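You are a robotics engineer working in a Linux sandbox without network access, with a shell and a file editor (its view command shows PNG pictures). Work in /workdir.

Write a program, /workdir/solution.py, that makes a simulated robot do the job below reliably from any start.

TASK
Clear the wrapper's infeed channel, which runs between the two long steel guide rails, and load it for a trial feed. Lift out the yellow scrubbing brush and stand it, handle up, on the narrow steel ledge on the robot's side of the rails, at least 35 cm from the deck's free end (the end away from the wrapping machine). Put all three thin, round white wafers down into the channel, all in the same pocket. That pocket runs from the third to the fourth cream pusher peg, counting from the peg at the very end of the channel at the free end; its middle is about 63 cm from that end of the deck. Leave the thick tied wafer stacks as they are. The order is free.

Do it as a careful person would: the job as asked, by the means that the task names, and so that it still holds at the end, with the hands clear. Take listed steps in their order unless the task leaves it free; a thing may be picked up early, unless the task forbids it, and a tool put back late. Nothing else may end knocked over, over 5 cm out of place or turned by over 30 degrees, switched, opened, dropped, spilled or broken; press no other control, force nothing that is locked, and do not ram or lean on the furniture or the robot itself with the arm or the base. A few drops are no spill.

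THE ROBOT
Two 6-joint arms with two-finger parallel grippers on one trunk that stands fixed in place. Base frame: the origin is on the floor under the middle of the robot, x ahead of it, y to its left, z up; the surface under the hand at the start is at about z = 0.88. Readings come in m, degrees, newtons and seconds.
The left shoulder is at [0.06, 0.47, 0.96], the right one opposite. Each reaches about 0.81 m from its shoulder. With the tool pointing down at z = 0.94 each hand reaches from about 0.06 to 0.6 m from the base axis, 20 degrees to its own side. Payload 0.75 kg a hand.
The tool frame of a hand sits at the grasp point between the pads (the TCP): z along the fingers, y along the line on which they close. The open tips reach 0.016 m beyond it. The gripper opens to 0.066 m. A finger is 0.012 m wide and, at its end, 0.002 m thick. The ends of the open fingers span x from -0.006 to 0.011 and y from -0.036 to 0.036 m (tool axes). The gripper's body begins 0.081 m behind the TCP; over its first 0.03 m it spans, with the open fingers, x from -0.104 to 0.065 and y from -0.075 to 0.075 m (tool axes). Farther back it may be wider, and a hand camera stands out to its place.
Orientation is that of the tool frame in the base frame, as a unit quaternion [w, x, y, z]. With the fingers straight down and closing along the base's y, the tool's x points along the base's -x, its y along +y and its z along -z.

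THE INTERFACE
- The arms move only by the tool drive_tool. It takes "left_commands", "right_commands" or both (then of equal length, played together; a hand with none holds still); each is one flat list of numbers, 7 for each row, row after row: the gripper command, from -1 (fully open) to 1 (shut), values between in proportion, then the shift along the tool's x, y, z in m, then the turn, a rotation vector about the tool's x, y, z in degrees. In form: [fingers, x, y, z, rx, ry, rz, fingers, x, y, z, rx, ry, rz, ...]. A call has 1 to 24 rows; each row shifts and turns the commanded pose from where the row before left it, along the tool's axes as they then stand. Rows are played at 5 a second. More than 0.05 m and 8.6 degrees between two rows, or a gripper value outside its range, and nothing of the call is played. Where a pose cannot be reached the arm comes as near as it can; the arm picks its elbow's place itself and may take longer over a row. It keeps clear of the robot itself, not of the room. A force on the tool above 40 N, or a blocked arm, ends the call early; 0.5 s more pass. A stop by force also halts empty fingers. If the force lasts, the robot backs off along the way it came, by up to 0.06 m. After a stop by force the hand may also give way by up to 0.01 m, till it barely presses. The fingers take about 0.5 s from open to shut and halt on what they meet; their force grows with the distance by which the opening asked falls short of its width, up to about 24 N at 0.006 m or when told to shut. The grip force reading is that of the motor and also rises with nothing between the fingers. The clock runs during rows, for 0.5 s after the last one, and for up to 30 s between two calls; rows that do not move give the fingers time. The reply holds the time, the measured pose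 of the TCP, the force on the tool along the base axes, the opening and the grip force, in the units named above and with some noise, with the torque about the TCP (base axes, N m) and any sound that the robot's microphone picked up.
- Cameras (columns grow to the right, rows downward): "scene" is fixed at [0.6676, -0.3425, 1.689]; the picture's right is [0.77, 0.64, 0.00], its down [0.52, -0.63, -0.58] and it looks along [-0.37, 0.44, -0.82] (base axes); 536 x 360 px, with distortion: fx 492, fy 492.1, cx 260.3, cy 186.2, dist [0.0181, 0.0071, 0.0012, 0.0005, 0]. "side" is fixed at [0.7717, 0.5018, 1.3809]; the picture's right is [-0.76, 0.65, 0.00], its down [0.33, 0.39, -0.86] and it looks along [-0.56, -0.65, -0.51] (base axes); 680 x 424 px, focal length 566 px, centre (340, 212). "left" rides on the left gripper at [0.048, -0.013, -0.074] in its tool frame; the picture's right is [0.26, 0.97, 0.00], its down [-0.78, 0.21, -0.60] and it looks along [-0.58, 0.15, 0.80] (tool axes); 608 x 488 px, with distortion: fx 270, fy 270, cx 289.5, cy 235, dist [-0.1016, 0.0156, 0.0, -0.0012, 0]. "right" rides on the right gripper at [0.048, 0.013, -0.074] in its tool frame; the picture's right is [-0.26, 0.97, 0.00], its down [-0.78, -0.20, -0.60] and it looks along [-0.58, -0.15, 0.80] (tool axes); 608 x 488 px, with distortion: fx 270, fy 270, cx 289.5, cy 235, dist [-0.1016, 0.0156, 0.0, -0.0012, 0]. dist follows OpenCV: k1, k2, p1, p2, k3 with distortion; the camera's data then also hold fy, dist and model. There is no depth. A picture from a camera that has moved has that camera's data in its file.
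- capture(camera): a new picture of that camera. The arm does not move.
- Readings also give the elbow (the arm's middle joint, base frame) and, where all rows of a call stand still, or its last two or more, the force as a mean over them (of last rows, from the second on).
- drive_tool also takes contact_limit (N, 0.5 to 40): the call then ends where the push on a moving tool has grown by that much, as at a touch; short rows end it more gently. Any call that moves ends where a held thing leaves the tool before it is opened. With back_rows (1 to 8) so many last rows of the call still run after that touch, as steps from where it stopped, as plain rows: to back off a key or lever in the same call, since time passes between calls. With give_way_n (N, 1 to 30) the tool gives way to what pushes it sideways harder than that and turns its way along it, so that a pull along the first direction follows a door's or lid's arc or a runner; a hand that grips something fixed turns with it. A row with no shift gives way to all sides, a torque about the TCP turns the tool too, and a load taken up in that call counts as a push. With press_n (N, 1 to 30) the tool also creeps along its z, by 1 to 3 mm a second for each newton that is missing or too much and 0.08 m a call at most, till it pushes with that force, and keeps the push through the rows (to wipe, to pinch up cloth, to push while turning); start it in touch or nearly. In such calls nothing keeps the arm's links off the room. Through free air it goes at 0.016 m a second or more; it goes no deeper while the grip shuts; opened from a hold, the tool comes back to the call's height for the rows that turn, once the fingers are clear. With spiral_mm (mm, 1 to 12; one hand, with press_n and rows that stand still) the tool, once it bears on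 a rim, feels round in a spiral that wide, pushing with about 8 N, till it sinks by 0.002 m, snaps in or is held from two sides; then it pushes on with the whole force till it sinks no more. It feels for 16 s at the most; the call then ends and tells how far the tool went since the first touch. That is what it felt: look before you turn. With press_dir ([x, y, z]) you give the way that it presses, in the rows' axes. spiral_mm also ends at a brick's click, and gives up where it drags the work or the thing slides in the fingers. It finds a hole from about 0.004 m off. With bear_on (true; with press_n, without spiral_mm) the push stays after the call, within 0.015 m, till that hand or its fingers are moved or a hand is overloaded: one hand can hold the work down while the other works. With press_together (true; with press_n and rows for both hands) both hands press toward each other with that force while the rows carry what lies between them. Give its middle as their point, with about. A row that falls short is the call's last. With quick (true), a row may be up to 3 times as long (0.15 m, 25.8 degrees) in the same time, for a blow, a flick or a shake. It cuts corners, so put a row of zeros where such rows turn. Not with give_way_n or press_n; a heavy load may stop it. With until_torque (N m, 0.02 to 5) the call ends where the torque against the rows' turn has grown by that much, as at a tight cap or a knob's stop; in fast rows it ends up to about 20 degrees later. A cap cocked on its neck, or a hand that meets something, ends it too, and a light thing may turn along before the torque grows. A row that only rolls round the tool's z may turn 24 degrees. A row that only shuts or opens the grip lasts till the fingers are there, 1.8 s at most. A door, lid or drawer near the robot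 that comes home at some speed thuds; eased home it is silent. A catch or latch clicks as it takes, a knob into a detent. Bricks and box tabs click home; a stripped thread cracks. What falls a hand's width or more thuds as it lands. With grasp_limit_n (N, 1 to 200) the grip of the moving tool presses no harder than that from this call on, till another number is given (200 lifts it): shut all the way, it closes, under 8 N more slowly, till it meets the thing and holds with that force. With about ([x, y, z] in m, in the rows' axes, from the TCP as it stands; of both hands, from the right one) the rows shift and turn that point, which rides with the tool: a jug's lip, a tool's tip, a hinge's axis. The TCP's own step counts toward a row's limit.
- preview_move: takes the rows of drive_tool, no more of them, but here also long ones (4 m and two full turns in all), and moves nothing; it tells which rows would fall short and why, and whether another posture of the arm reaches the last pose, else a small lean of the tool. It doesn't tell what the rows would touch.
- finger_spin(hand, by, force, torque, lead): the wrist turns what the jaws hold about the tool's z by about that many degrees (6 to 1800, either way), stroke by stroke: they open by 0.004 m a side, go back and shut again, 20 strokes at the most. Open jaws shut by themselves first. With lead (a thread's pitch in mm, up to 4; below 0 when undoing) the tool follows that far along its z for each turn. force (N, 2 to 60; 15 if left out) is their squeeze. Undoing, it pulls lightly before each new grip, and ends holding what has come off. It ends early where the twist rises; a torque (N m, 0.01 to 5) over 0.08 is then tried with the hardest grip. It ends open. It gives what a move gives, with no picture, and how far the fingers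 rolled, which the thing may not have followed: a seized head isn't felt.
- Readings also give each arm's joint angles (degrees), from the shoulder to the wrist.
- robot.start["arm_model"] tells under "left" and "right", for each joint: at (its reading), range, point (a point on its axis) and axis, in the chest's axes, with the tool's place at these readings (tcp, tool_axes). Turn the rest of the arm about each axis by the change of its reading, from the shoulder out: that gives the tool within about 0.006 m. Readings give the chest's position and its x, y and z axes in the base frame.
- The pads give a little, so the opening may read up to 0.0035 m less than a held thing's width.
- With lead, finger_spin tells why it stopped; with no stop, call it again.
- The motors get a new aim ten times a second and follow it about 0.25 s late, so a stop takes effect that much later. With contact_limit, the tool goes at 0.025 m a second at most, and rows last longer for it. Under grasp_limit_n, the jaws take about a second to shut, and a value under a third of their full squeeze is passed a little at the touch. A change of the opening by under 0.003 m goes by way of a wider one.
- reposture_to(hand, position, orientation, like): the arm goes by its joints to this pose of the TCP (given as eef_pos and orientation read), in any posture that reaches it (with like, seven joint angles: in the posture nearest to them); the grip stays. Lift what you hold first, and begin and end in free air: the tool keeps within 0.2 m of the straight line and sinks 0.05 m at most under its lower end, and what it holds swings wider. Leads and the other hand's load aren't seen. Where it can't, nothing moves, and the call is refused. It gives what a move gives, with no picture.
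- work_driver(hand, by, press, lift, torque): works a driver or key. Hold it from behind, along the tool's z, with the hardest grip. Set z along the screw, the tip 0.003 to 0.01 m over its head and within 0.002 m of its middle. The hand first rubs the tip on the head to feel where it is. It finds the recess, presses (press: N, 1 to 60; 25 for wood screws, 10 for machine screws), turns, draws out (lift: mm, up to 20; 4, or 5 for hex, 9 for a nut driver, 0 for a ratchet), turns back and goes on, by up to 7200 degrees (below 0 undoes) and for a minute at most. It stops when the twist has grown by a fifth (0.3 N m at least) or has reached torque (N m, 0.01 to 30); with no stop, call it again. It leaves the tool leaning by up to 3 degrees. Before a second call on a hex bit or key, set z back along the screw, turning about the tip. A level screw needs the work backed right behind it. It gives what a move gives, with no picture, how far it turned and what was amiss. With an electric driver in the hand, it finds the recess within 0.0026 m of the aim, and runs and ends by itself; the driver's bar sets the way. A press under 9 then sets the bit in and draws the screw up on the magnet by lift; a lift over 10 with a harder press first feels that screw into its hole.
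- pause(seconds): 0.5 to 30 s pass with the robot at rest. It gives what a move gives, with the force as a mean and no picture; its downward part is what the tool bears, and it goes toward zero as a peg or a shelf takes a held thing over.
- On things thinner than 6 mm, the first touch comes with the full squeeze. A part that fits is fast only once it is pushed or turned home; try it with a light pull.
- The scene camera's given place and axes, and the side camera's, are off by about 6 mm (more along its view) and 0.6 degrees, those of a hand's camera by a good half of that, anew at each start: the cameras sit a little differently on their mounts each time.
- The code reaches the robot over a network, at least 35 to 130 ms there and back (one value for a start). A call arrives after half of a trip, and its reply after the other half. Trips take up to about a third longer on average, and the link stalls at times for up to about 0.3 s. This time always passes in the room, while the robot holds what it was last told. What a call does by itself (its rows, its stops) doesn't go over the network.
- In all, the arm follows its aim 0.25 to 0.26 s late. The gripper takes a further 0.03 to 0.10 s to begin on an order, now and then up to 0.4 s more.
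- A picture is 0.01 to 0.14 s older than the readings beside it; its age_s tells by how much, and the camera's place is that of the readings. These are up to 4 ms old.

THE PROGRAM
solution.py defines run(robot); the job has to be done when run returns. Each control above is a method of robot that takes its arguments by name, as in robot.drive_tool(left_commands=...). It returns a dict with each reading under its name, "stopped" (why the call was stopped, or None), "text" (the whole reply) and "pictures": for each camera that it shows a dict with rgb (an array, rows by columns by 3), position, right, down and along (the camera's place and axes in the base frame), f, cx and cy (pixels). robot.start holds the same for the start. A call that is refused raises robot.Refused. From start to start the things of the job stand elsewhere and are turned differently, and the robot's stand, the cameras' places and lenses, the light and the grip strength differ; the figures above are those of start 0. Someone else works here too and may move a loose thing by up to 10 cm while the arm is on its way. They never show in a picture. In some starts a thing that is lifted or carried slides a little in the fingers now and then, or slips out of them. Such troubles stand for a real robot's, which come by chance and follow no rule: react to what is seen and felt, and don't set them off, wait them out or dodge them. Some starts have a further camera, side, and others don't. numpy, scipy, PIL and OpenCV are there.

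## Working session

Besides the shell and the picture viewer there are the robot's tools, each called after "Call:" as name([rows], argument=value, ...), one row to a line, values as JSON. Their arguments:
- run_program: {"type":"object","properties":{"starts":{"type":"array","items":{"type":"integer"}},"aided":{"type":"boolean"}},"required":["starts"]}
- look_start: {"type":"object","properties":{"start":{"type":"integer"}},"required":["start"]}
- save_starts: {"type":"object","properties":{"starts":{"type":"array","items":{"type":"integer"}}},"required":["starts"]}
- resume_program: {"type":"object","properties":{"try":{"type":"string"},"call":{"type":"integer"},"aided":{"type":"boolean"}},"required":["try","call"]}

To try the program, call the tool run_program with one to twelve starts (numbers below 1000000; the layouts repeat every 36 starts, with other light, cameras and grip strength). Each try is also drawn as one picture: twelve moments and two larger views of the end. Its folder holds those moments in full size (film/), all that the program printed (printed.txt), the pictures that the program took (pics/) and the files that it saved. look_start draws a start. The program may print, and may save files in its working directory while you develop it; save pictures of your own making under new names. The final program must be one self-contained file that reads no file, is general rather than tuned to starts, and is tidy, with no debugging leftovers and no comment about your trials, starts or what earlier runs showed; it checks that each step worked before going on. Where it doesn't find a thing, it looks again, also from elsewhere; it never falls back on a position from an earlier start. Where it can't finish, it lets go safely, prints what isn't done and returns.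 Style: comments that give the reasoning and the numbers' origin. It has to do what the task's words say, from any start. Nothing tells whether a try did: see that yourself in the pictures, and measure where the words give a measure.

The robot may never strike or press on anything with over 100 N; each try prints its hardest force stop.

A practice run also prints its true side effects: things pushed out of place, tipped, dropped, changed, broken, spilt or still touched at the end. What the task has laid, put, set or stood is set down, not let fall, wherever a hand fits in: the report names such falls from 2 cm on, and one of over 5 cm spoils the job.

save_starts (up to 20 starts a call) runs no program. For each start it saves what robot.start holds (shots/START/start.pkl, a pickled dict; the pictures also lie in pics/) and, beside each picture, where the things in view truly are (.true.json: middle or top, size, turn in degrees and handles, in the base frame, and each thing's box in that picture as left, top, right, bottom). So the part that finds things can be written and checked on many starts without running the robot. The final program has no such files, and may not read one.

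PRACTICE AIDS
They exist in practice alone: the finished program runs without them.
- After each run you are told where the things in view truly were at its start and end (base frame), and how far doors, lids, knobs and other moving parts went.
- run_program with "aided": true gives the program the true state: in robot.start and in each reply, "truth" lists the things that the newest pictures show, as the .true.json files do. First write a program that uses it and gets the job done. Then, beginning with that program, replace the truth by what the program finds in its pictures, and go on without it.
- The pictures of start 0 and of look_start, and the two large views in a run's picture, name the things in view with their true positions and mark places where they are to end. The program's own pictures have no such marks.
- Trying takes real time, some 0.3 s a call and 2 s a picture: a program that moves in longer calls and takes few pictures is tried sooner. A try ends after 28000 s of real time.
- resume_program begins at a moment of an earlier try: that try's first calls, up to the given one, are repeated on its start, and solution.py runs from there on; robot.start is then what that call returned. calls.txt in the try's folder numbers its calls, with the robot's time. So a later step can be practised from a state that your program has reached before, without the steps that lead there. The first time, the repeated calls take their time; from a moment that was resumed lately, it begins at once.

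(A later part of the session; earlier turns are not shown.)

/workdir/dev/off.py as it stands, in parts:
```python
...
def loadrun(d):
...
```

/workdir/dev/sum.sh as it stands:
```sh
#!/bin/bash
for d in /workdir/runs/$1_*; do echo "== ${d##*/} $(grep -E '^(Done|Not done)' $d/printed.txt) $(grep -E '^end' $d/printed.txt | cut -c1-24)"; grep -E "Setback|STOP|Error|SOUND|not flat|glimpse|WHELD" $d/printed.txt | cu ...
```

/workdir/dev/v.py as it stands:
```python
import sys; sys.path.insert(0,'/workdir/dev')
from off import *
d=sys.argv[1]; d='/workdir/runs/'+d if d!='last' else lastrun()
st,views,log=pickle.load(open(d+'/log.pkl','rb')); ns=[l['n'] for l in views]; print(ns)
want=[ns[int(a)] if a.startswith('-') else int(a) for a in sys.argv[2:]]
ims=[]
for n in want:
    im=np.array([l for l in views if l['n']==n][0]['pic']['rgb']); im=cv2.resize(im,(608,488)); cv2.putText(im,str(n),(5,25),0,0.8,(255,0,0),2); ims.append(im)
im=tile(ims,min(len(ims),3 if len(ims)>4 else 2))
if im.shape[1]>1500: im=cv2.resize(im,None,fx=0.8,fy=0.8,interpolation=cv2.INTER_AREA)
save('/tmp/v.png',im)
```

```bash
cd /workdir/dev; python3 v.py 026_start374 57 59 63 81 85 111 >/dev/null; sed -n 56,66p ../runs/026_start374/calls.txt | cut -c1-250; python3 - <<'E'
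from off import *
J,V,log=loadrun('026_start374')
for n,k,r in log:
    if n in (61,62,83,84,109,110): print(n,r['text'][:900].replace('\n',' | '),'\n')
E
```

```text
56 96.2 s drive_tool
57 96.3 s capture
58 97.9 s drive_tool
59 98.0 s capture
60 99.8 s drive_tool
61 101.3 s drive_tool
62 103.7 s drive_tool
63 103.8 s capture
64 110.2 s drive_tool
65 111.6 s drive_tool
66 113.0 s drive_tool
61 clock: 101.3 | left_eef_pos: [0.5516, 0.0046, 0.9452] | left_orientation: [-0.082, -0.594, 0.709, -0.371] | left_contact_force: [-10.8, 9.0, 0.8] | left_mean force: [-10.77, 8.8, 0.38] | left_moment: [-0.16, -0.05, 0.02] | left_grip_width: 0.0222 | left_grasp_force: 33.1 | left_joint angles: [38.6, 43.7, 0.0, 55.6, 25.6, 41.6, 105.2] | left_elbow: [0.2541, 0.3142, 1.1356] | right_eef_pos: [0.3418, -0.4673, 1.2284] | right_orientation: [0.18, 0.0, 0.984, -0.001] | right_contact_force: [4.5, 0.8, 1.6] | right_mean force: [4.69, 0.69, 1.19] | right_moment: [-0.05, 0.1, -0.07] | right_grip_width: 0.066 | right_grasp_force: 0.0 | right_joint angles: [0.8, -20.0, 0.0, 79.2, -0.4, 100.1, 0.6] | right_elbow: [0.0124, -0.4704, 1.2632] | left joints allow a turn about the tool's z of: [280.0, -70.0] | chest position: [-0.0001, -0.0, 0.9602] | chest axes: [[1.0, 0.0, 0.0], [0.0, 1.0, 0.0], [0.0, 0.0, 1.0]] 

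62 clock: 103.7 | left_eef_pos: [0.5512, 0.0073, 1.004] | left_orientation: [-0.08, -0.601, 0.708, -0.362] | left_contact_force: [-10.1, 9.7, -8.7] | left_moment: [-0.3, -0.25, 0.09] | left_grip_width: 0.0233 | left_grasp_force: 33.7 | left_joint angles: [38.6, 42.5, 0.0, 45.9, 20.5, 52.3, 112.4] | left_elbow: [0.2539, 0.3186, 1.1384] | right_eef_pos: [0.3418, -0.4675, 1.2291] | right_orientation: [0.18, 0.0, 0.984, -0.001] | right_contact_force: [4.0, 1.1, 2.2] | right_moment: [-0.07, 0.06, -0.04] | right_grip_width: 0.066 | right_grasp_force: 0.0 | right_joint angles: [0.8, -20.0, 0.0, 79.2, -0.4, 100.1, 0.6] | right_elbow: [0.0137, -0.4704, 1.2617] | left joints allow a turn about the tool's z of: [280.0, -60.0] | chest position: [-0.0001, -0.0, 0.9602] | chest axes: [[1.0, 0.0, 0.0], [0.0, 1.0, 0.0], [0.0, 0.0, 1.0]] 

83 clock: 140.7 | left_eef_pos: [0.5615, 0.0002, 0.9444] | left_orientation: [-0.069, -0.621, 0.686, -0.373] | left_contact_force: [-14.5, 12.8, 0.6] | left_mean force: [-14.75, 12.36, -0.34] | left_moment: [-0.33, -0.27, 0.1] | left_grip_width: 0.022 | left_grasp_force: 32.9 | left_joint angles: [39.3, 45.6, 0.0, 52.2, 20.5, 41.0, 113.1] | left_elbow: [0.2555, 0.3068, 1.1251] | right_eef_pos: [0.3402, -0.4671, 1.2312] | right_orientation: [0.184, 0.0, 0.983, 0.0] | right_contact_force: [2.5, -0.7, 1.2] | right_mean force: [1.88, 0.31, 0.86] | right_moment: [-0.01, 0.01, 0.0] | right_grip_width: 0.066 | right_grasp_force: 0.0 | right_joint angles: [0.8, -20.4, 0.0, 79.1, -0.3, 100.0, 0.6] | right_elbow: [0.0124, -0.4709, 1.2624] | left joints allow a turn about the tool's z of: [280.0, -60.0] | chest position: [-0.0001, -0.0, 0.9602] | chest axes: [[1.0, 0.0, 0.0], [0.0, 1.0, 0.0], [0.0, 0.0, 1.0]] 

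84 clock: 143.3 | left_eef_pos: [0.5613, 0.0011, 1.0153] | left_orientation: [-0.069, -0.624, 0.685, -0.369] | left_contact_force: [-25.5, 20.1, -8.8] | left_moment: [-0.3, -0.24, 0.07] | left_grip_width: 0.0225 | left_grasp_force: 33.2 | left_joint angles: [39.3, 45.2, 0.0, 39.2, 16.2, 54.2, 119.4] | left_elbow: [0.2567, 0.308, 1.13] | right_eef_pos: [0.3402, -0.4671, 1.2313] | right_orientation: [0.184, 0.0, 0.983, 0.0] | right_contact_force: [1.6, 0.6, 1.2] | right_moment: [0.02, 0.01, -0.01] | right_grip_width: 0.066 | right_grasp_force: 0.0 | right_joint angles: [0.8, -20.4, 0.0, 79.1, -0.3, 100.0, 0.6] | right_elbow: [0.0124, -0.4709, 1.2624] | left joints allow a turn about the tool's z of: [290.0, -50.0] | chest position: [-0.0001, -0.0, 0.9602] | chest axes: [[1.0, 0.0, 0.0], [0.0, 1.0, 0.0], [0.0, 0.0, 1.0]] 

109 clock: 191.8 | left_eef_pos: [0.5298, -0.0089, 0.956] | left_orientation: [0.367, 0.705, 0.582, -0.174] | left_contact_force: [-8.0, 7.2, 2.5] | left_mean force: [-8.71, 7.61, 1.81] | left_moment: [0.26, 0.2, -0.35] | left_grip_width: 0.0204 | left_grasp_force: 33.1 | left_joint angles: [37.7, 44.0, 0.0, 54.5, 38.4, 47.4, -81.0] | left_elbow: [0.2588, 0.3133, 1.1322] | right_eef_pos: [0.3393, -0.467, 1.2322] | right_orientation: [0.186, 0.0, 0.983, 0.0] | right_contact_force: [0.9, 0.4, 0.7] | right_mean force: [0.78, 0.13, 0.44] | right_moment: [-0.01, 0.02, -0.01] | right_grip_width: 0.066 | right_grasp_force: 0.1 | right_joint angles: [0.8, -20.6, 0.0, 79.1, -0.3, 100.0, 0.6] | right_elbow: [0.0094, -0.4718, 1.2622] | left joints allow a turn about the tool's z of: [90.0, -250.0] | chest position: [-0.0001, -0.0, 0.9602] | chest axes: [[1.0, 0.0, 0.0], [0.0, 1.0, 0.0], [0.0, 0.0, 1.0]] 

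110 clock: 194.6 | left_eef_pos: [0.53, -0.0079, 1.031] | left_orientation: [0.361, 0.702, 0.588, -0.175] | left_contact_force: [-20.9, 15.7, -9.3] | left_moment: [-0.31, -0.19, 0.15] | left_grip_width: 0.0204 | left_grasp_force: 33.0 | left_joint angles: [37.7, 43.7, 0.0, 40.5, 31.6, 59.6, -69.6] | left_elbow: [0.2577, 0.3195, 1.1348] | right_eef_pos: [0.3393, -0.467, 1.2322] | right_orientation: [0.186, 0.0, 0.983, 0.0] | right_contact_force: [1.2, -0.2, 0.7] | right_moment: [-0.02, 0.02, 0.02] | right_grip_width: 0.066 | right_grasp_force: 0.1 | right_joint angles: [0.8, -20.6, 0.0, 79.1, -0.3, 100.0, 0.6] | right_elbow: [0.0094, -0.4718, 1.2622] | left joints allow a turn about the tool's z of: [100.0, -240.0] | chest position: [-0.0001, -0.0, 0.9602] | chest axes: [[1.0, 0.0, 0.0], [0.0, 1.0, 0.0], [0.0, 0.0, 1.0]] 
```

View /tmp/v.png

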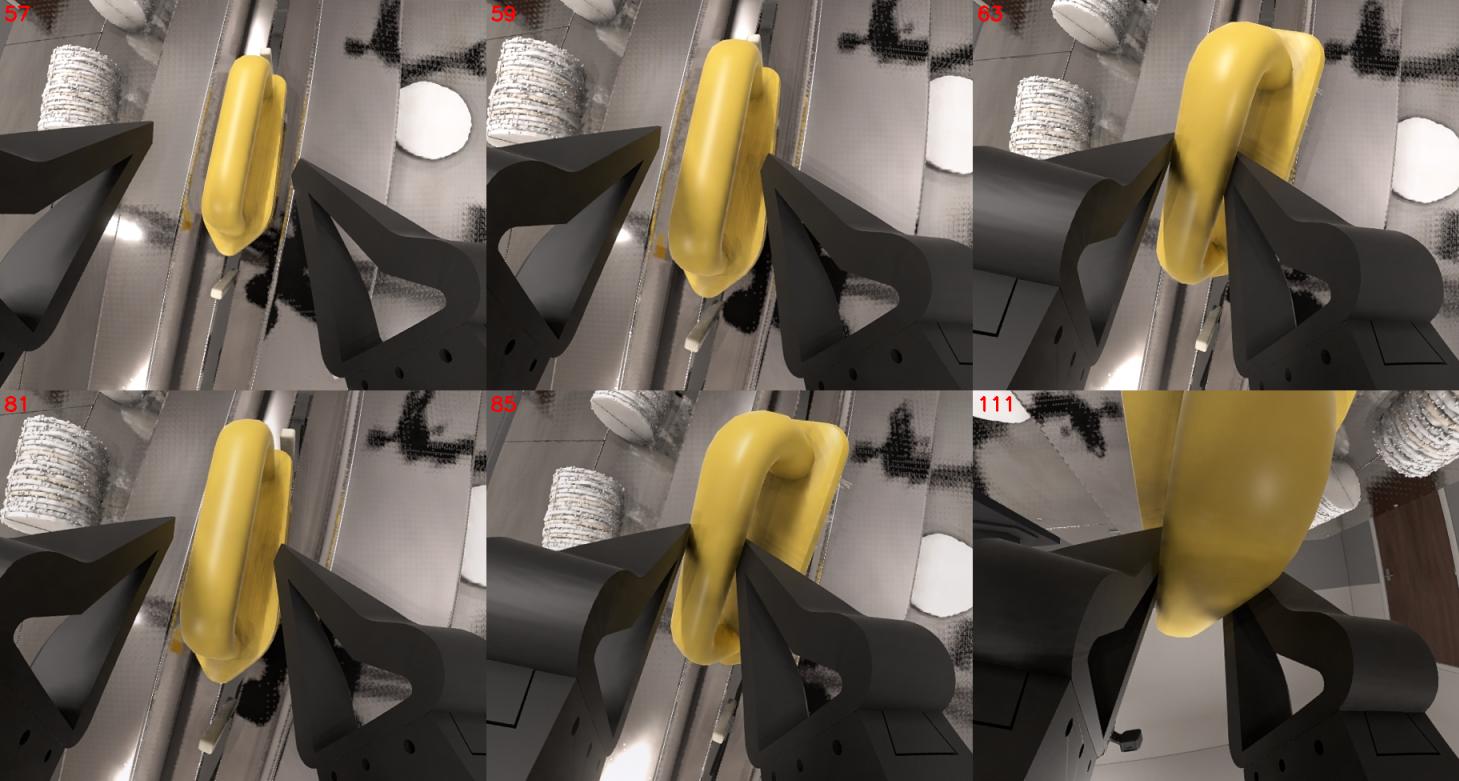

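Call:
run_program(starts=[388,391,393,395,363,509,536,574,617,730,851,968], aided=false)

```text
start 388: the program ran to its end; ended at 401 s after 239 calls; force stops 0; side effects: none; picture: runs/027_start388/film.png
truly, at the start (base frame, m): scrubbing brush middle [0.55, 0.122, 0.922], turned 90.0 degrees; rear ledge top [0.355, 0.42, 0.88], turned 90.0 degrees; single sago wafer middle [0.384, 0.196, 0.882], turned 29.0 degrees; tail feed pocket top [0.55, 0.127, 0.88], turned 90.0 degrees; single sago wafer middle [0.38, 0.074, 0.882], turned -47.0 degrees; single sago wafer middle [0.311, -0.171, 0.882], turned 74.0 degrees; chain pusher middle [0.55, 0.235, 0.882], slid to -0.0 (shut -0.104, open 0.004); chain pusher middle [0.55, 0.02, 0.882], slid to -0.0 (shut -0.104, open 0.004); chain pusher middle [0.55, -0.195, 0.882], slid to -0.0 (shut -0.104, open 0.004); chain pusher middle [0.55, 0.45, 0.882], slid to -0.0 (shut -0.104, open 0.004)
truly, at the end (base frame, m): scrubbing brush middle [0.386, 0.396, 0.922], turned 89.0 degrees; rear ledge top [0.355, 0.42, 0.88], turned 90.0 degrees; single sago wafer middle [0.547, 0.091, 0.882], turned -56.0 degrees; tail feed pocket top [0.55, 0.127, 0.88], turned 90.0 degrees; single sago wafer middle [0.548, 0.087, 0.887], turned -128.0 degrees; single sago wafer middle [0.547, 0.09, 0.891], turned -6.0 degrees; fanned tied wafer stack middle [0.55, 0.504, 0.916], turned 90.0 degrees; wafer crumb middle [0.452, 0.262, 0.926], turned 95.0 degrees; chain pusher middle [0.55, 0.45, 0.882], slid to -0.0 (shut -0.104, open 0.004); chain pusher middle [0.55, -0.409, 0.873], slid to -0.0 (shut -0.095, open 0.013); sliding guide rail middle [0.623, 0.487, 0.903], slid to 0.0 (shut 0.0,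 open 0.03); long tied wafer stack middle [0.55, 0.717, 0.916], turned 90.0 degrees
truly, parts that move: chain pusher slides from -104 (shut) to 4 (open) mm: -0 at the start, -0 to -0 on the way, -0 at the end; sliding guide rail slides from 0 (shut) to 30 (open) mm: 0 at the start, 0 to 0 on the way, 0 at the end; chain pusher slides from -95 (shut) to 13 (open) mm: -0 at the start, -0 to -0 on the way, -0 at the end; tail clamp knob turns from 0 (shut) to 180 (open) degrees: 0 at the start, 0 to 0 on the way, 0 at the end; chain carrier slides from -675 (shut) to 1438 (open) mm: 0 at the start, 0 to 0 on the way, 0 at the end; chain carrier slides from -793 (shut) to 1320 (open) mm: 0 at the start, 0 to 0 on the way, 0 at the end; chain carrier slides from -363 (shut) to 1749 (open) mm: 0 at the start, 0 to 0 on the way, 0 at the end; chain pusher slides from -4 (shut) to 104 (open) mm: -0 at the start, -0 to -0 on the way, -0 at the end
                                                                                                                                                                                                                                                                                                                                                                                                                                                                                                                                                                                                                                                                                                                                                                                                                                                                                                                                                                                                                                                                                                                                                                                                                                                                                                                                                                                                                                                                                                   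                                                                                                                                                                                                                                                                                                                                                                                                                                                                                                                                                                                                                                                                                                                                                                                                                                                                                                                                                                                                                                                                                               .

start 391: the program ran to its end; ended at 456 s after 285 calls; force stops 0; side effects: none; picture: runs/027_start391/film.png
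truly, at the start (base frame, m): scrubbing brush middle [0.55, -0.078, 0.922], turned 90.0 degrees; rear ledge top [0.355, 0.22, 0.88], turned 90.0 degrees; single sago wafer middle [0.397, 0.165, 0.882], turned -121.0 degrees; tail feed pocket top [0.55, -0.073, 0.88], turned 90.0 degrees; single sago wafer middle [0.378, 0.008, 0.882], turned 60.0 degrees; single sago wafer middle [0.339, -0.125, 0.882], turned 102.0 degrees; chain pusher middle [0.55, -0.18, 0.882], slid to -0.0 (shut -0.104, open 0.004); chain pusher middle [0.55, 0.035, 0.882], slid to -0.0 (shut -0.104, open 0.004); chain pusher middle [0.55, 0.25, 0.882], slid to -0.0 (shut -0.104, open 0.004); fanned tied wafer stack middle [0.55, 0.304, 0.916], turned 90.0 degrees; chain pusher middle [0.55, -0.395, 0.882], slid to -0.0 (shut -0.104, open 0.004); chain carrier middle [0.546, -0.277, 0.794], slid to 0.0 (shut -0.363, open 1.749); chain carrier middle [0.546, 0.035, 0.794], slid to 0.0 (shut -0.675, open 1.438); sliding guide rail middle [0.623, 0.287, 0.903], slid to 0.0 (shut 0.0, open 0.03)
truly, at the end (base frame, m): scrubbing brush middle [0.389, -0.246, 0.922], turned 90.0 degrees; rear ledge top [0.355, 0.22, 0.88], turned 90.0 degrees; single sago wafer middle [0.549, -0.036, 0.891], turned -36.0 degrees; tail feed pocket top [0.55, -0.073, 0.88], turned 90.0 degrees; single sago wafer middle [0.552, -0.037, 0.887], turned 142.0 degrees; single sago wafer middle [0.548, -0.039, 0.882], turned 179.0 degrees; medium tied wafer stack middle [0.35, 0.6, 0.917], turned 90.0 degrees; long tied wafer stack middle [0.55, 0.517, 0.916], turned 90.0 degrees; chain pusher middle [0.55, 0.465, 0.882], slid to -0.0 (shut -0.104, open 0.004); fanned tied wafer stack middle [0.55, 0.304, 0.916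], turned 90.0 degrees; chain pusher middle [0.55, -0.395, 0.882], slid to -0.0 (shut -0.104, open 0.004); long tied wafer stack middle [0.35, 0.75, 0.917], turned 90.0 degrees; chain pusher middle [0.55, -0.609, 0.873], slid to -0.0 (shut -0.095, open 0.013)
truly, parts that move: chain pusher slides from -104 (shut) to 4 (open) mm: -0 at the start, -0 to -0 on the way, -0 at the end; chain carrier slides from -363 (shut) to 1749 (open) mm: 0 at the start, 0 to 0 on the way, 0 at the end; chain carrier slides from -675 (shut) to 1438 (open) mm: 0 at the start, 0 to 0 on the way, 0 at the end; sliding guide rail slides from 0 (shut) to 30 (open) mm: 0 at the start, 0 to 0 on the way, 0 at the end; chain pusher slides from -95 (shut) to 13 (open) mm: -0 at the start, -0 to -0 on the way, -0 at the end; chain carrier slides from -244 (shut) to 1868 (open) mm: 0 at the start, 0 to 0 on the way, 0 at the end; chain carrier slides from -148 (shut) to 1965 (open) mm: 0 at the start, 0 to 0 on the way, 0 at the end; chain carrier slides from -31 (shut) to 2082 (open) mm: 0 at the start, 0 to 0 on the way, 0 at the end
                                                                                                                                                                                                                                                                                                                                                                                                                                                                                                                                                                                                                                                                                                                                                                                                                                                                                                                                                                                                                                                                                                                                                                                                                                                                                                                      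                                                                                                                                                                                                                                                                                                                                                                                                                                                                                                                                                                                                                                                                                                                                                                                                                                                                                                                                                                                                                                                                                                                                                                                                                                                                            .

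start 393: the program ran to its end; ended at 431 s after 268 calls; force stops 0; side effects: none; picture: runs/027_start393/film.png
truly, at the start (base frame, m): scrubbing brush middle [0.543, 0.246, 0.922], turned 90.0 degrees; rear ledge top [0.355, 0.52, 0.88], turned 90.0 degrees; single sago wafer middle [0.329, 0.321, 0.882], turned 39.0 degrees; tail feed pocket top [0.55, 0.227, 0.88], turned 90.0 degrees; single sago wafer middle [0.353, 0.135, 0.882], turned 124.0 degrees; single sago wafer middle [0.367, -0.023, 0.882], turned 150.0 degrees; fanned tied wafer stack middle [0.55, 0.604, 0.916], turned 90.0 degrees; chain pusher middle [0.55, 0.55, 0.882], slid to -0.0 (shut -0.104, open 0.004); chain pusher middle [0.55, 0.335, 0.882], slid to -0.0 (shut -0.104, open 0.004); sliding guide rail middle [0.623, 0.587, 0.903], slid to 0.0 (shut 0.0, open 0.03); chain pusher middle [0.55, -0.309, 0.873], slid to -0.0 (shut -0.095, open 0.013)
truly, at the end (base frame, m): scrubbing brush middle [0.386, 0.493, 0.922], turned 90.0 degrees; rear ledge top [0.355, 0.52, 0.88], turned 90.0 degrees; single sago wafer middle [0.548, 0.19, 0.887], turned -31.0 degrees; tail feed pocket top [0.55, 0.227, 0.88], turned 90.0 degrees; single sago wafer middle [0.547, 0.193, 0.882], turned 53.0 degrees; single sago wafer middle [0.547, 0.189, 0.891], turned 80.0 degrees; fanned tied wafer stack middle [0.55, 0.604, 0.916], turned 90.0 degrees; chain pusher middle [0.55, 0.55, 0.882], slid to -0.0 (shut -0.104, open 0.004); chain pusher middle [0.55, 0.335, 0.882], slid to -0.0 (shut -0.104, open 0.004); chain pusher middle [0.55, -0.309, 0.873], slid to -0.0 (shut -0.095, open 0.013); sliding guide rail middle [0.623, 0.587, 0.903], slid to 0.0 (shut 0.0, open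 0.03)
truly, parts that move: chain pusher slides from -104 (shut) to 4 (open) mm: -0 at the start, -0 to -0 on the way, -0 at the end; sliding guide rail slides from 0 (shut) to 30 (open) mm: 0 at the start, 0 to 0 on the way, 0 at the end; chain pusher slides from -95 (shut) to 13 (open) mm: -0 at the start, -0 to -0 on the way, -0 at the end; tail clamp knob turns from 0 (shut) to 180 (open) degrees: 0 at the start, 0 to 0 on the way, 0 at the end; chain carrier slides from -793 (shut) to 1320 (open) mm: 0 at the start, 0 to 0 on the way, 0 at the end; chain carrier slides from -460 (shut) to 1653 (open) mm: 0 at the start, 0 to 0 on the way, 0 at the end; chain pusher slides from -4 (shut) to 104 (open) mm: -0 at the start, -0 to -0 on the way, -0 at the end; chain carrier slides from -890 (shut) to 1223 (open) mm: 0 at the start, 0 to 0 on the way, 0 at the end
                                                                                                                                                                                                                                                                                                                                                                                                                                                                                                                                                                                                                                                                                                                                                                                                                                                                                                                                                                                                                                                                                                                                                                                                                                                                                                                                                                                                                                                                                                                                                                                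                                                                                                                                                                                                                                                                                                                                                                                                                                                                                                                                                                                                                                                                                                                                                                                                                                                                                                                                                                                                                  .

start 395: the program ran to its end; ended at 446 s after 265 calls; force stops 0; side effects: none; picture: runs/027_start395/film.png
truly, at the start (base frame, m): scrubbing brush middle [0.55, 0.022, 0.922], turned 90.0 degrees; rear ledge top [0.355, 0.32, 0.88], turned 90.0 degrees; single sago wafer middle [0.329, 0.124, 0.882], turned -78.0 degrees; tail feed pocket top [0.55, 0.027, 0.88], turned 90.0 degrees; single sago wafer middle [0.394, -0.015, 0.882], turned 85.0 degrees; single sago wafer middle [0.34, -0.221, 0.882], turned -47.0 degrees; chain pusher middle [0.55, -0.08, 0.882], slid to -0.0 (shut -0.104, open 0.004); chain pusher middle [0.55, 0.135, 0.882], slid to -0.0 (shut -0.104, open 0.004); chain pusher middle [0.55, -0.295, 0.882], slid to -0.0 (shut -0.104, open 0.004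); chain carrier middle [0.546, -0.08, 0.794], slid to 0.0 (shut -0.46, open 1.653); chain carrier middle [0.546, 0.038, 0.794], slid to 0.0 (shut -0.578, open 1.534); chain pusher middle [0.55, 0.35, 0.882], slid to -0.0 (shut -0.104, open 0.004); chain carrier middle [0.546, 0.135, 0.794], slid to 0.0 (shut -0.675, open 1.438)
truly, at the end (base frame, m): scrubbing brush middle [0.387, 0.297, 0.922], turned 90.0 degrees; rear ledge top [0.355, 0.32, 0.88], turned 90.0 degrees; single sago wafer middle [0.551, -0.014, 0.887], turned -161.0 degrees; tail feed pocket top [0.55, 0.027, 0.88], turned 90.0 degrees; single sago wafer middle [0.549, -0.012, 0.882], turned 3.0 degrees; single sago wafer middle [0.548, -0.011, 0.891], turned -126.0 degrees; fanned tied wafer stack middle [0.55, 0.404, 0.916], turned 90.0 degrees; medium tied wafer stack middle [0.35, 0.7, 0.917], turned 90.0 degrees; long tied wafer stack middle [0.55, 0.617, 0.916], turned 90.0 degrees; chain pusher middle [0.55, -0.509, 0.873], slid to -0.0 (shut -0.095, open 0.013); chain pusher middle [0.55, 0.35, 0.882], slid to -0.0 (shut -0.104, open 0.004); sliding guide rail middle [0.623, 0.387, 0.903], slid to 0.0 (shut 0.0, open 0.03); chain pusher middle [0.55, -0.295, 0.882], slid to -0.0 (shut -0.104, open 0.004)
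truly, parts that move: chain pusher slides from -104 (shut) to 4 (open) mm: -0 at the start, -0 to -0 on the way, -0 at the end; chain carrier slides from -460 (shut) to 1653 (open) mm: 0 at the start, 0 to 0 on the way, 0 at the end; chain carrier slides from -578 (shut) to 1534 (open) mm: 0 at the start, 0 to 0 on the way, 0 at the end; chain carrier slides from -675 (shut) to 1438 (open) mm: 0 at the start, 0 to 0 on the way, 0 at the end; sliding guide rail slides from 0 (shut) to 30 (open) mm: 0 at the start, 0 to 0 on the way, 0 at the end; chain pusher slides from -95 (shut) to 13 (open) mm: -0 at the start, -0 to -0 on the way, -0 at the end; chain carrier slides from -890 (shut) to 1223 (open) mm: 0 at the start, 0 to 0 on the way, 0 at the end; chain carrier slides from -793 (shut) to 1320 (open) mm: 0 at the start, 0 to 0 on the way, 0 at the end
                                                                                                                                                                                                                                                                                                                                                                                                                                                                                                                                                                                                                                                                                                                                                                                                                                                                                                                                                                                                                                                                                                                                                                                                                                                                                                                                                                                                                                                                                                                                                                                         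                                                                                                                                                                                                                                                                                                                                                                                                                                                                                                                                                                                                                                                                                                                                                                                                                                                                                                                                                                                                         .

start 363: the program ran to its end; ended at 484 s after 299 calls; force stops 0; side effects: none; picture: runs/027_start363/film.png
truly, at the start (base frame, m): scrubbing brush middle [0.65, 0.222, 0.922], turned 90.0 degrees; rear ledge top [0.455, 0.52, 0.88], turned 90.0 degrees; single sago wafer middle [0.48, 0.152, 0.882], turned -153.0 degrees; tail feed pocket top [0.65, 0.227, 0.88], turned 90.0 degrees; single sago wafer middle [0.498, 0.045, 0.882], turned -83.0 degrees; single sago wafer middle [0.497, -0.088, 0.882], turned -25.0 degrees; medium tied wafer stack middle [0.45, 0.9, 0.917], turned 90.0 degrees; long tied wafer stack middle [0.45, 1.05, 0.917], turned 90.0 degrees; chain pusher middle [0.65, -0.095, 0.882], slid to -0.0 (shut -0.104, open 0.004); long tied wafer stack middle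 [0.65, 0.817, 0.916], turned 90.0 degrees; chain pusher middle [0.65, 0.765, 0.882], slid to -0.0 (shut -0.104, open 0.004)
truly, at the end (base frame, m): scrubbing brush middle [0.488, 0.549, 0.922], turned 90.0 degrees; rear ledge top [0.455, 0.52, 0.88], turned 90.0 degrees; single sago wafer middle [0.653, 0.185, 0.882], turned 160.0 degrees; tail feed pocket top [0.65, 0.227, 0.88], turned 90.0 degrees; single sago wafer middle [0.653, 0.187, 0.887], turned -133.0 degrees; single sago wafer middle [0.653, 0.188, 0.891], turned -79.0 degrees
truly, parts that move: chain pusher slides from -104 (shut) to 4 (open) mm: -0 at the start, -0 to -0 on the way, -0 at the end; sliding guide rail slides from 0 (shut) to 30 (open) mm: 0 at the start, 0 to 0 on the way, 0 at the end; chain pusher slides from -95 (shut) to 13 (open) mm: -0 at the start, -0 to -0 on the way, -0 at the end; tail clamp knob turns from 0 (shut) to 180 (open) degrees: 0 at the start, 0 to 0 on the way, 0 at the end; chain carrier slides from -675 (shut) to 1438 (open) mm: 0 at the start, 0 to 0 on the way, 0 at the end; chain carrier slides from -793 (shut) to 1320 (open) mm: 0 at the start, 0 to 0 on the way, 0 at the end; chain pusher slides from -4 (shut) to 104 (open) mm: -0 at the start, -0 to -0 on the way, -0 at the end; chain carrier slides from -363 (shut) to 1749 (open) mm: 0 at the start, 0 to 0 on the way, 0 at the end
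                                                                                                                                                                                                                                                                                                                                                                                                                                                                                                                                                                                                                                                                                                                                                                                                                                                                                                                                                                                                                                                                                                                                                                                                                                                                                                                                                                                                                                                                                                                                                                                                                                                                                                                                                                                                                                                                                                                                                                                                                                                                                                                                                                                                                                                                                                                                                                                                                                                                                                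                                                                                                  .

start 509: the program ran to its end; ended at 427 s after 261 calls; force stops 0; side effects: none; picture: runs/027_start509/film.png
truly, at the start (base frame, m): scrubbing brush middle [0.653, -0.167, 0.922], turned 88.0 degrees; rear ledge top [0.455, 0.12, 0.88], turned 90.0 degrees; single sago wafer middle [0.483, 0.068, 0.882], turned -151.0 degrees; tail feed pocket top [0.65, -0.173, 0.88], turned 90.0 degrees; single sago wafer middle [0.472, -0.088, 0.882], turned -81.0 degrees; single sago wafer middle [0.485, -0.219, 0.882], turned -2.0 degrees; chain pusher middle [0.65, -0.28, 0.882], slid to -0.0 (shut -0.104, open 0.004); chain pusher middle [0.65, -0.065, 0.882], slid to -0.0 (shut -0.104, open 0.004); fanned tied wafer stack middle [0.65, 0.204, 0.916], turned 90.0 degrees; chain pusher middle [0.65, 0.15, 0.882], slid to -0.0 (shut -0.104, open 0.004)
truly, at the end (base frame, m): scrubbing brush middle [0.483, -0.343, 0.922], turned 90.0 degrees; rear ledge top [0.455, 0.12, 0.88], turned 90.0 degrees; single sago wafer middle [0.653, -0.134, 0.891], turned -96.0 degrees; tail feed pocket top [0.65, -0.173, 0.88], turned 90.0 degrees; single sago wafer middle [0.653, -0.134, 0.887], turned -26.0 degrees; single sago wafer middle [0.653, -0.14, 0.882], turned 57.0 degrees; medium tied wafer stack middle [0.45, 0.5, 0.917], turned 90.0 degrees; long tied wafer stack middle [0.45, 0.65, 0.917], turned 90.0 degrees; long tied wafer stack middle [0.65, 0.417, 0.916], turned 90.0 degrees
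truly, parts that move: chain pusher slides from -104 (shut) to 4 (open) mm: -0 at the start, -0 to -0 on the way, -0 at the end; sliding guide rail slides from 0 (shut) to 30 (open) mm: 0 at the start, 0 to 0 on the way, 0 at the end; chain pusher slides from -95 (shut) to 13 (open) mm: -0 at the start, -0 to -0 on the way, -0 at the end; chain carrier slides from -363 (shut) to 1749 (open) mm: 0 at the start, 0 to 0 on the way, 0 at the end; chain carrier slides from -793 (shut) to 1320 (open) mm: 0 at the start, 0 to 0 on the way, 0 at the end; chain pusher slides from -4 (shut) to 104 (open) mm: -0 at the start, -0 to -0 on the way, -0 at the end; tail clamp knob turns from 0 (shut) to 180 (open) degrees: 0 at the start, 0 to 0 on the way, 0 at the end; chain carrier slides from -578 (shut) to 1534 (open) mm: 0 at the start, 0 to 0 on the way, 0 at the end
                                                                                                                                                                                                                                                                                                                                                                                                                                                                                                                                                                                                                                                                                                                                                                                                                                                                                                                                                                                                                                                                                                                                                                                                                                                                                                                                                                                                                                                                                                                                                                                       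                                                                                                                                                                                                                                                                                                                                                                                                                                                                                                                                                                                                                                                                                                                                                                                                                                                                                                                                                                                                           .

start 536: the program ran to its end; ended at 435 s after 242 calls; force stops 0; side effects: none; picture: runs/027_start536/film.png
truly, at the start (base frame, m): scrubbing brush middle [0.65, 0.122, 0.922], turned 90.0 degrees; rear ledge top [0.455, 0.42, 0.88], turned 90.0 degrees; single sago wafer middle [0.444, 0.203, 0.882], turned 101.0 degrees; tail feed pocket top [0.65, 0.127, 0.88], turned 90.0 degrees; single sago wafer middle [0.403, -0.028, 0.882], turned -88.0 degrees; single sago wafer middle [0.5, -0.078, 0.882], turned 102.0 degrees; chain pusher middle [0.65, 0.235, 0.882], slid to -0.0 (shut -0.104, open 0.004); chain pusher middle [0.65, 0.02, 0.882], slid to -0.0 (shut -0.104, open 0.004)
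truly, at the end (base frame, m): scrubbing brush middle [0.485, 0.396, 0.922], turned 89.0 degrees; rear ledge top [0.455, 0.42, 0.88], turned 90.0 degrees; single sago wafer middle [0.653, 0.09, 0.882], turned 38.0 degrees; tail feed pocket top [0.65, 0.127, 0.88], turned 90.0 degrees; single sago wafer middle [0.653, 0.086, 0.887], turned -152.0 degrees; single sago wafer middle [0.653, 0.089, 0.891], turned 36.0 degrees; fanned tied wafer stack middle [0.65, 0.504, 0.916], turned 90.0 degrees
truly, parts that move: chain pusher slides from -104 (shut) to 4 (open) mm: -0 at the start, -0 to -0 on the way, -0 at the end; sliding guide rail slides from 0 (shut) to 30 (open) mm: 0 at the start, 0 to 0 on the way, 0 at the end; chain carrier slides from -578 (shut) to 1534 (open) mm: 0 at the start, 0 to 0 on the way, 0 at the end; chain carrier slides from -460 (shut) to 1653 (open) mm: 0 at the start, 0 to 0 on the way, 0 at the end; tail clamp knob turns from 0 (shut) to 180 (open) degrees: 0 at the start, 0 to 0 on the way, 0 at the end; chain pusher slides from -95 (shut) to 13 (open) mm: -0 at the start, -0 to -0 on the way, -0 at the end; chain carrier slides from -675 (shut) to 1438 (open) mm: 0 at the start, 0 to 0 on the way, 0 at the end; chain carrier slides from -793 (shut) to 1320 (open) mm: 0 at the start, 0 to 0 on the way, 0 at the end
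                                                                                                                                                                                                                                                                                                                                                                                                                                                                                                                                                                                                                                                                                                                                                                                                                                                                                                                                                                                                                                                                                                                                                                                                                                                                                                                                                                                                                                                                                                                                                                                                                                                                                                                                                                                                                                                                                                                                                                                                                                                                                                                                                                                                                                                                                                                                                                                                                                                                                                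                                                                                                  .

start 574: the program ran to its end; ended at 509 s after 283 calls; force stops 0; side effects: none; picture: runs/027_start574/film.png
truly, at the start (base frame, m): scrubbing brush middle [0.7, 0.272, 0.922], turned 90.0 degrees; rear ledge top [0.505, 0.57, 0.88], turned 90.0 degrees; single sago wafer middle [0.46, 0.301, 0.882], turned -97.0 degrees; single sago wafer middle [0.542, 0.053, 0.882], turned 87.0 degrees; single sago wafer middle [0.472, -0.057, 0.882], turned 119.0 degrees; chain pusher middle [0.7, 0.385, 0.882], slid to -0.0 (shut -0.104, open 0.004)
truly, at the end (base frame, m): scrubbing brush middle [0.535, 0.548, 0.922], turned 92.0 degrees; rear ledge top [0.505, 0.57, 0.88], turned 90.0 degrees; single sago wafer middle [0.703, 0.244, 0.887], turned -141.0 degrees; tail feed pocket top [0.7, 0.277, 0.88], turned 90.0 degrees; single sago wafer middle [0.703, 0.248, 0.882], turned 43.0 degrees; single sago wafer middle [0.703, 0.246, 0.891], turned 86.0 degrees
truly, parts that move: chain pusher slides from -104 (shut) to 4 (open) mm: -0 at the start, -0 to -0 on the way, -0 at the end; chain carrier slides from -793 (shut) to 1320 (open) mm: 0 at the start, 0 to 0 on the way, 0 at the end; sliding guide rail slides from 0 (shut) to 30 (open) mm: 0 at the start, 0 to 0 on the way, 0 at the end; chain carrier slides from -890 (shut) to 1223 (open) mm: 0 at the start, 0 to 0 on the way, 0 at the end; chain carrier slides from -460 (shut) to 1653 (open) mm: 0 at the start, 0 to 0 on the way, 0 at the end; chain carrier slides from -363 (shut) to 1749 (open) mm: 0 at the start, 0 to 0 on the way, 0 at the end; chain pusher slides from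 -4 (shut) to 104 (open) mm: -0 at the start, -0 to -0 on the way, -0 at the end; chain carrier slides from -244 (shut) to 1868 (open) mm: 0 at the start, 0 to 0 on the way, 0 at the end
                                                                                                                                                                                                                                                                                                                                                                                                                                                                                                                                                                                                                                                                                                                                                                                                                                                                                                                                                                                                                                                                                                                                                                                                                                                                                                                                                                                                                                                                                                                                                                                                                                                                                                                                                                                                                                                                                                                                                                                                                                                                                                                                                                                                                                                                                                     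                                                                                                                                                                                                                                                                                             .

start 617: the program ran to its end; ended at 422 s after 264 calls; force stops 0; side effects: none; picture: runs/027_start617/film.png
truly, at the start (base frame, m): scrubbing brush middle [0.653, -0.167, 0.922], turned 88.0 degrees; rear ledge top [0.455, 0.12, 0.88], turned 90.0 degrees; single sago wafer middle [0.483, 0.068, 0.882], turned -151.0 degrees; single sago wafer middle [0.472, -0.088, 0.882], turned -81.0 degrees; single sago wafer middle [0.485, -0.219, 0.882], turned -2.0 degrees; chain pusher middle [0.65, -0.28, 0.882], slid to -0.0 (shut -0.104, open 0.004); chain pusher middle [0.65, -0.065, 0.882], slid to -0.0 (shut -0.104, open 0.004); fanned tied wafer stack middle [0.65, 0.204, 0.916], turned 90.0 degrees; chain pusher middle [0.65, 0.15, 0.882], slid to -0.0 (shut -0.104, open 0.004)
truly, at the end (base frame, m): scrubbing brush middle [0.488, -0.343, 0.922], turned 90.0 degrees; rear ledge top [0.455, 0.12, 0.88], turned 90.0 degrees; single sago wafer middle [0.653, -0.133, 0.891], turned -103.0 degrees; tail feed pocket top [0.65, -0.173, 0.88], turned 90.0 degrees; single sago wafer middle [0.652, -0.138, 0.887], turned -33.0 degrees; single sago wafer middle [0.653, -0.138, 0.882], turned 38.0 degrees; medium tied wafer stack middle [0.45, 0.5, 0.917], turned 90.0 degrees; long tied wafer stack middle [0.45, 0.65, 0.917], turned 90.0 degrees; long tied wafer stack middle [0.65, 0.417, 0.916], turned 90.0 degrees
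truly, parts that move: chain pusher slides from -104 (shut) to 4 (open) mm: -0 at the start, -0 to -0 on the way, -0 at the end; sliding guide rail slides from 0 (shut) to 30 (open) mm: 0 at the start, 0 to 0 on the way, 0 at the end; chain carrier slides from -793 (shut) to 1320 (open) mm: 0 at the start, 0 to 0 on the way, 0 at the end; chain carrier slides from -675 (shut) to 1438 (open) mm: 0 at the start, 0 to 0 on the way, 0 at the end; chain carrier slides from -363 (shut) to 1749 (open) mm: 0 at the start, 0 to 0 on the way, 0 at the end; chain pusher slides from -95 (shut) to 13 (open) mm: -0 at the start, -0 to -0 on the way, -0 at the end; chain pusher slides from -4 (shut) to 104 (open) mm: -0 at the start, -0 to -0 on the way, -0 at the end; tail clamp knob turns from 0 (shut) to 180 (open) degrees: 0 at the start, 0 to 0 on the way, 0 at the end
                                                                                                                                                                                                                                                                                                                                                                                                                                                                                                                                                                                                                                                                                                                                                                                                                                                                                                                                                                                                                                                                                                                                                                                                                                                                                                                                                                                                                                                                                                                                                                                       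                                                                                                                                                                                                                                                                                                                                                                                                                                                                                                                                                                                                                                                                                                                                                                                                                                                                                                                                                                                                           .

start 730: the program ran to its end; ended at 449 s after 272 calls; force stops 0; side effects: none; picture: runs/027_start730/film.png
truly, at the start (base frame, m): scrubbing brush middle [0.65, 0.222, 0.922], turned 90.0 degrees; rear ledge top [0.455, 0.52, 0.88], turned 90.0 degrees; single sago wafer middle [0.482, 0.109, 0.882], turned 76.0 degrees; single sago wafer middle [0.484, -0.006, 0.882], turned -22.0 degrees; single sago wafer middle [0.493, -0.117, 0.882], turned -161.0 degrees; chain pusher middle [0.65, 0.335, 0.882], slid to -0.0 (shut -0.104, open 0.004); chain pusher middle [0.65, 0.12, 0.882], slid to -0.0 (shut -0.104, open 0.004); chain pusher middle [0.65, -0.095, 0.882], slid to -0.0 (shut -0.104, open 0.004)
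truly, at the end (base frame, m): scrubbing brush middle [0.48, 0.495, 0.922], turned 90.0 degrees; rear ledge top [0.455, 0.52, 0.88], turned 90.0 degrees; single sago wafer middle [0.653, 0.193, 0.882], turned 18.0 degrees; tail feed pocket top [0.65, 0.227, 0.88], turned 90.0 degrees; single sago wafer middle [0.653, 0.194, 0.891], turned -80.0 degrees; single sago wafer middle [0.653, 0.192, 0.887], turned 145.0 degrees
truly, parts that move: chain pusher slides from -104 (shut) to 4 (open) mm: -0 at the start, -0 to -0 on the way, -0 at the end; sliding guide rail slides from 0 (shut) to 30 (open) mm: 0 at the start, 0 to 0 on the way, 0 at the end; chain carrier slides from -890 (shut) to 1223 (open) mm: 0 at the start, 0 to 0 on the way, 0 at the end; chain carrier slides from -578 (shut) to 1534 (open) mm: 0 at the start, 0 to 0 on the way, 0 at the end; chain carrier slides from -460 (shut) to 1653 (open) mm: 0 at the start, 0 to 0 on the way, 0 at the end; chain carrier slides from -363 (shut) to 1749 (open) mm: 0 at the start, 0 to 0 on the way, 0 at the end; chain pusher slides from -4 (shut) to 104 (open) mm: -0 at the start, -0 to -0 on the way, -0 at the end; chain carrier slides from -244 (shut) to 1868 (open) mm: 0 at the start, 0 to 0 on the way, 0 at the end
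                                                                                                                                                                                                                                                                                                                                                                                                                                                                                                                                                                                                                                                                                                                                                                                                                                                                                                                                                                                                                                                                                                                                                                                                                                                                                                                                                                                                                                                                                                                                                                                                                                                                                                                                                                                                                                                                                                                                                                                                                                                                                                                                                                                                                                                                                                                                                                                                                                                                                                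                                                                                                  .

start 851: the program ran to its end; ended at 445 s after 288 calls; force stops 0; side effects: none; picture: runs/027_start851/film.png
truly, at the start (base frame, m): scrubbing brush middle [0.6, 0.172, 0.922], turned 90.0 degrees; rear ledge top [0.405, 0.47, 0.88], turned 90.0 degrees; single sago wafer middle [0.412, 0.185, 0.882], turned -28.0 degrees; tail feed pocket top [0.6, 0.177, 0.88], turned 90.0 degrees; single sago wafer middle [0.385, 0.071, 0.882], turned -98.0 degrees; single sago wafer middle [0.375, -0.032, 0.882], turned 88.0 degrees; chain pusher middle [0.6, 0.285, 0.882], slid to -0.0 (shut -0.104, open 0.004); chain pusher middle [0.6, -0.145, 0.882], slid to -0.0 (shut -0.104, open 0.004); chain pusher middle [0.6, 0.07, 0.882], slid to -0.0 (shut -0.104, open 0.004); chain carrier middle [0.596, -0.027, 0.794], slid to 0.0 (shut -0.363, open 1.749); chain carrier middle [0.596, 0.285, 0.794], slid to 0.0 (shut -0.675, open 1.438)
truly, at the end (base frame, m): scrubbing brush middle [0.437, 0.448, 0.922], turned 89.0 degrees; rear ledge top [0.405, 0.47, 0.88], turned 90.0 degrees; single sago wafer middle [0.597, 0.141, 0.882], turned -106.0 degrees; tail feed pocket top [0.6, 0.177, 0.88], turned 90.0 degrees; single sago wafer middle [0.6, 0.139, 0.887], turned 178.0 degrees; single sago wafer middle [0.601, 0.14, 0.891], turned 0.0 degrees; fanned tied wafer stack middle [0.6, 0.554, 0.916], turned 90.0 degrees; chain pusher middle [0.6, 0.5, 0.882], slid to -0.0 (shut -0.104, open 0.004); chain pusher middle [0.6, -0.359, 0.873], slid to -0.0 (shut -0.095, open 0.013)
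truly, parts that move: chain pusher slides from -104 (shut) to 4 (open) mm: -0 at the start, -0 to -0 on the way, -0 at the end; chain carrier slides from -363 (shut) to 1749 (open) mm: 0 at the start, 0 to 0 on the way, 0 at the end; chain carrier slides from -675 (shut) to 1438 (open) mm: 0 at the start, 0 to 0 on the way, 0 at the end; chain pusher slides from -95 (shut) to 13 (open) mm: -0 at the start, -0 to -0 on the way, -0 at the end; sliding guide rail slides from 0 (shut) to 30 (open) mm: 0 at the start, 0 to 0 on the way, 0 at the end; chain carrier slides from -793 (shut) to 1320 (open) mm: 0 at the start, 0 to 0 on the way, 0 at the end; chain carrier slides from -890 (shut) to 1223 (open) mm: 0 at the start, 0 to 0 on the way, 0 at the end; chain carrier slides from -460 (shut) to 1653 (open) mm: 0 at the start, 0 to 0 on the way, 0 at the end
                                                                                                                                                                                                                                                                                                                                                                                                                                                                                                                                                                                                                                                                                                                                                                                                                                                                                                                                                                                                                                                                                                                                                                                                                                                                                                                                                                                                                                                                                                                                                                                         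                                                                                                                                                                                                                                                                                                                                                                                                                                                                                                                                                                                                                                                                                                                                                                                                                                                                                                                                                                                                         .

start 968: the program ran to its end; ended at 424 s after 243 calls; force stops 0; side effects: none; picture: runs/027_start968/film.png
truly, at the start (base frame, m): scrubbing brush middle [0.65, 0.122, 0.922], turned 90.0 degrees; rear ledge top [0.455, 0.42, 0.88], turned 90.0 degrees; single sago wafer middle [0.444, 0.203, 0.882], turned 101.0 degrees; single sago wafer middle [0.403, -0.028, 0.882], turned -88.0 degrees; single sago wafer middle [0.5, -0.078, 0.882], turned 102.0 degrees; chain pusher middle [0.65, 0.235, 0.882], slid to -0.0 (shut -0.104, open 0.004); chain pusher middle [0.65, 0.02, 0.882], slid to -0.0 (shut -0.104, open 0.004)
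truly, at the end (base frame, m): scrubbing brush middle [0.484, 0.396, 0.922], turned 88.0 degrees; rear ledge top [0.455, 0.42, 0.88], turned 90.0 degrees; single sago wafer middle [0.653, 0.09, 0.882], turned 37.0 degrees; tail feed pocket top [0.65, 0.127, 0.88], turned 90.0 degrees; single sago wafer middle [0.652, 0.086, 0.887], turned -150.0 degrees; single sago wafer middle [0.653, 0.089, 0.891], turned 36.0 degrees; fanned tied wafer stack middle [0.65, 0.504, 0.916], turned 90.0 degrees
truly, parts that move: chain pusher slides from -104 (shut) to 4 (open) mm: -0 at the start, -0 to -0 on the way, -0 at the end; sliding guide rail slides from 0 (shut) to 30 (open) mm: 0 at the start, 0 to 0 on the way, 0 at the end; chain carrier slides from -793 (shut) to 1320 (open) mm: 0 at the start, 0 to 0 on the way, 0 at the end; chain pusher slides from -4 (shut) to 104 (open) mm: -0 at the start, -0 to -0 on the way, -0 at the end; chain carrier slides from -675 (shut) to 1438 (open) mm: 0 at the start, 0 to 0 on the way, 0 at the end; chain carrier slides from -578 (shut) to 1534 (open) mm: 0 at the start, 0 to 0 on the way, 0 at the end; chain carrier slides from -363 (shut) to 1749 (open) mm: 0 at the start, 0 to 0 on the way, 0 at the end; chain carrier slides from -244 (shut) to 1868 (open) mm: 0 at the start, 0 to 0 on the way, 0 at the end
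                                                                                                                                                                                                                                                                                                                                                                                                                                                                                                                                                                                                                                                                                                                                                                                                                                                                                                                                                                                                                                                                                                                                                                                                                                                                                                                                                                                                                                                                                                                                                                                                                                                                                                                                                                                                                                                                                                                                                                                                                                                                                                                                                                                                                                                                                                                                                                                                                                                                                                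                                                                                                  .
```

```bash
cd /workdir; dev/sum.sh 027
```

```text
== 027_start363 Done. end 484 s, 299 calls    
== 027_start388 Done. end 401 s, 239 calls    
== 027_start391 Done. end 456 s, 285 calls    
      1 Setback: a wafer is not where it was
== 027_start393 Done. end 431 s, 268 calls    
== 027_start395 Done. end 446 s, 265 calls    
      1 Setback: a wafer is not where it was
== 027_start509 Done. end 427 s, 261 calls    
      1 Setback: a wafer is not where it was
== 027_start536 Done. end 435 s, 242 calls    
== 027_start574 Done. end 509 s, 283 calls    
      9 Setback: the left arm fell short of its aim
== 027_start617 Done. end 422 s, 264 calls    
      1 Setback: a wafer is not where it was
== 027_start730 Done. end 449 s, 272 calls    
      1 Setback: a wafer is not where it was
== 027_start851 Done. end 445 s, 288 calls    
== 027_start968 Done. end 424 s, 243 calls    
```

```bash
cd /workdir; grep -v "^ *$" runs/027_start574/printed.txt | cut -c1-150 | grep -n -B6 -A4 "fell short" | head -90
```

```text
81- 397.2 #234  <pinch [0.0294,[42]]
82- 408.3 #237  >lay 0.0294
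83- 421.1 #244  >account_for [0.7107 0.24   0.9311]
84- 423.4 #246   <lies_in_pocket True
85- 423.4 #246 >review
86- 423.4 #246  >search_ledge 1
87:Setback: the left arm fell short of its aim
88- 441.9 #253 >recover
89:Setback: the left arm fell short of its aim
90- 444.1 #254 >recover
91:Setback: the left arm fell short of its aim
92- 446.2 #255 >review
93- 446.2 #255  >search_ledge 1
94:Setback: the left arm fell short of its aim
95- 462.5 #262 >recover
96:Setback: the left arm fell short of its aim
97- 464.7 #263 >recover
98:Setback: the left arm fell short of its aim
99- 466.8 #264 >review
100- 466.8 #264  >search_ledge 1
101:Setback: the left arm fell short of its aim
102- 485.5 #273 >recover
103- 487.7 #274 >review
104- 487.7 #274  >search_ledge 1
105:Setback: the left arm fell short of its aim
106- 502.9 #281 >recover
107:Setback: the left arm fell short of its aim
108-Done.
109-end 509 s, 283 calls                                                                                                                                  
```

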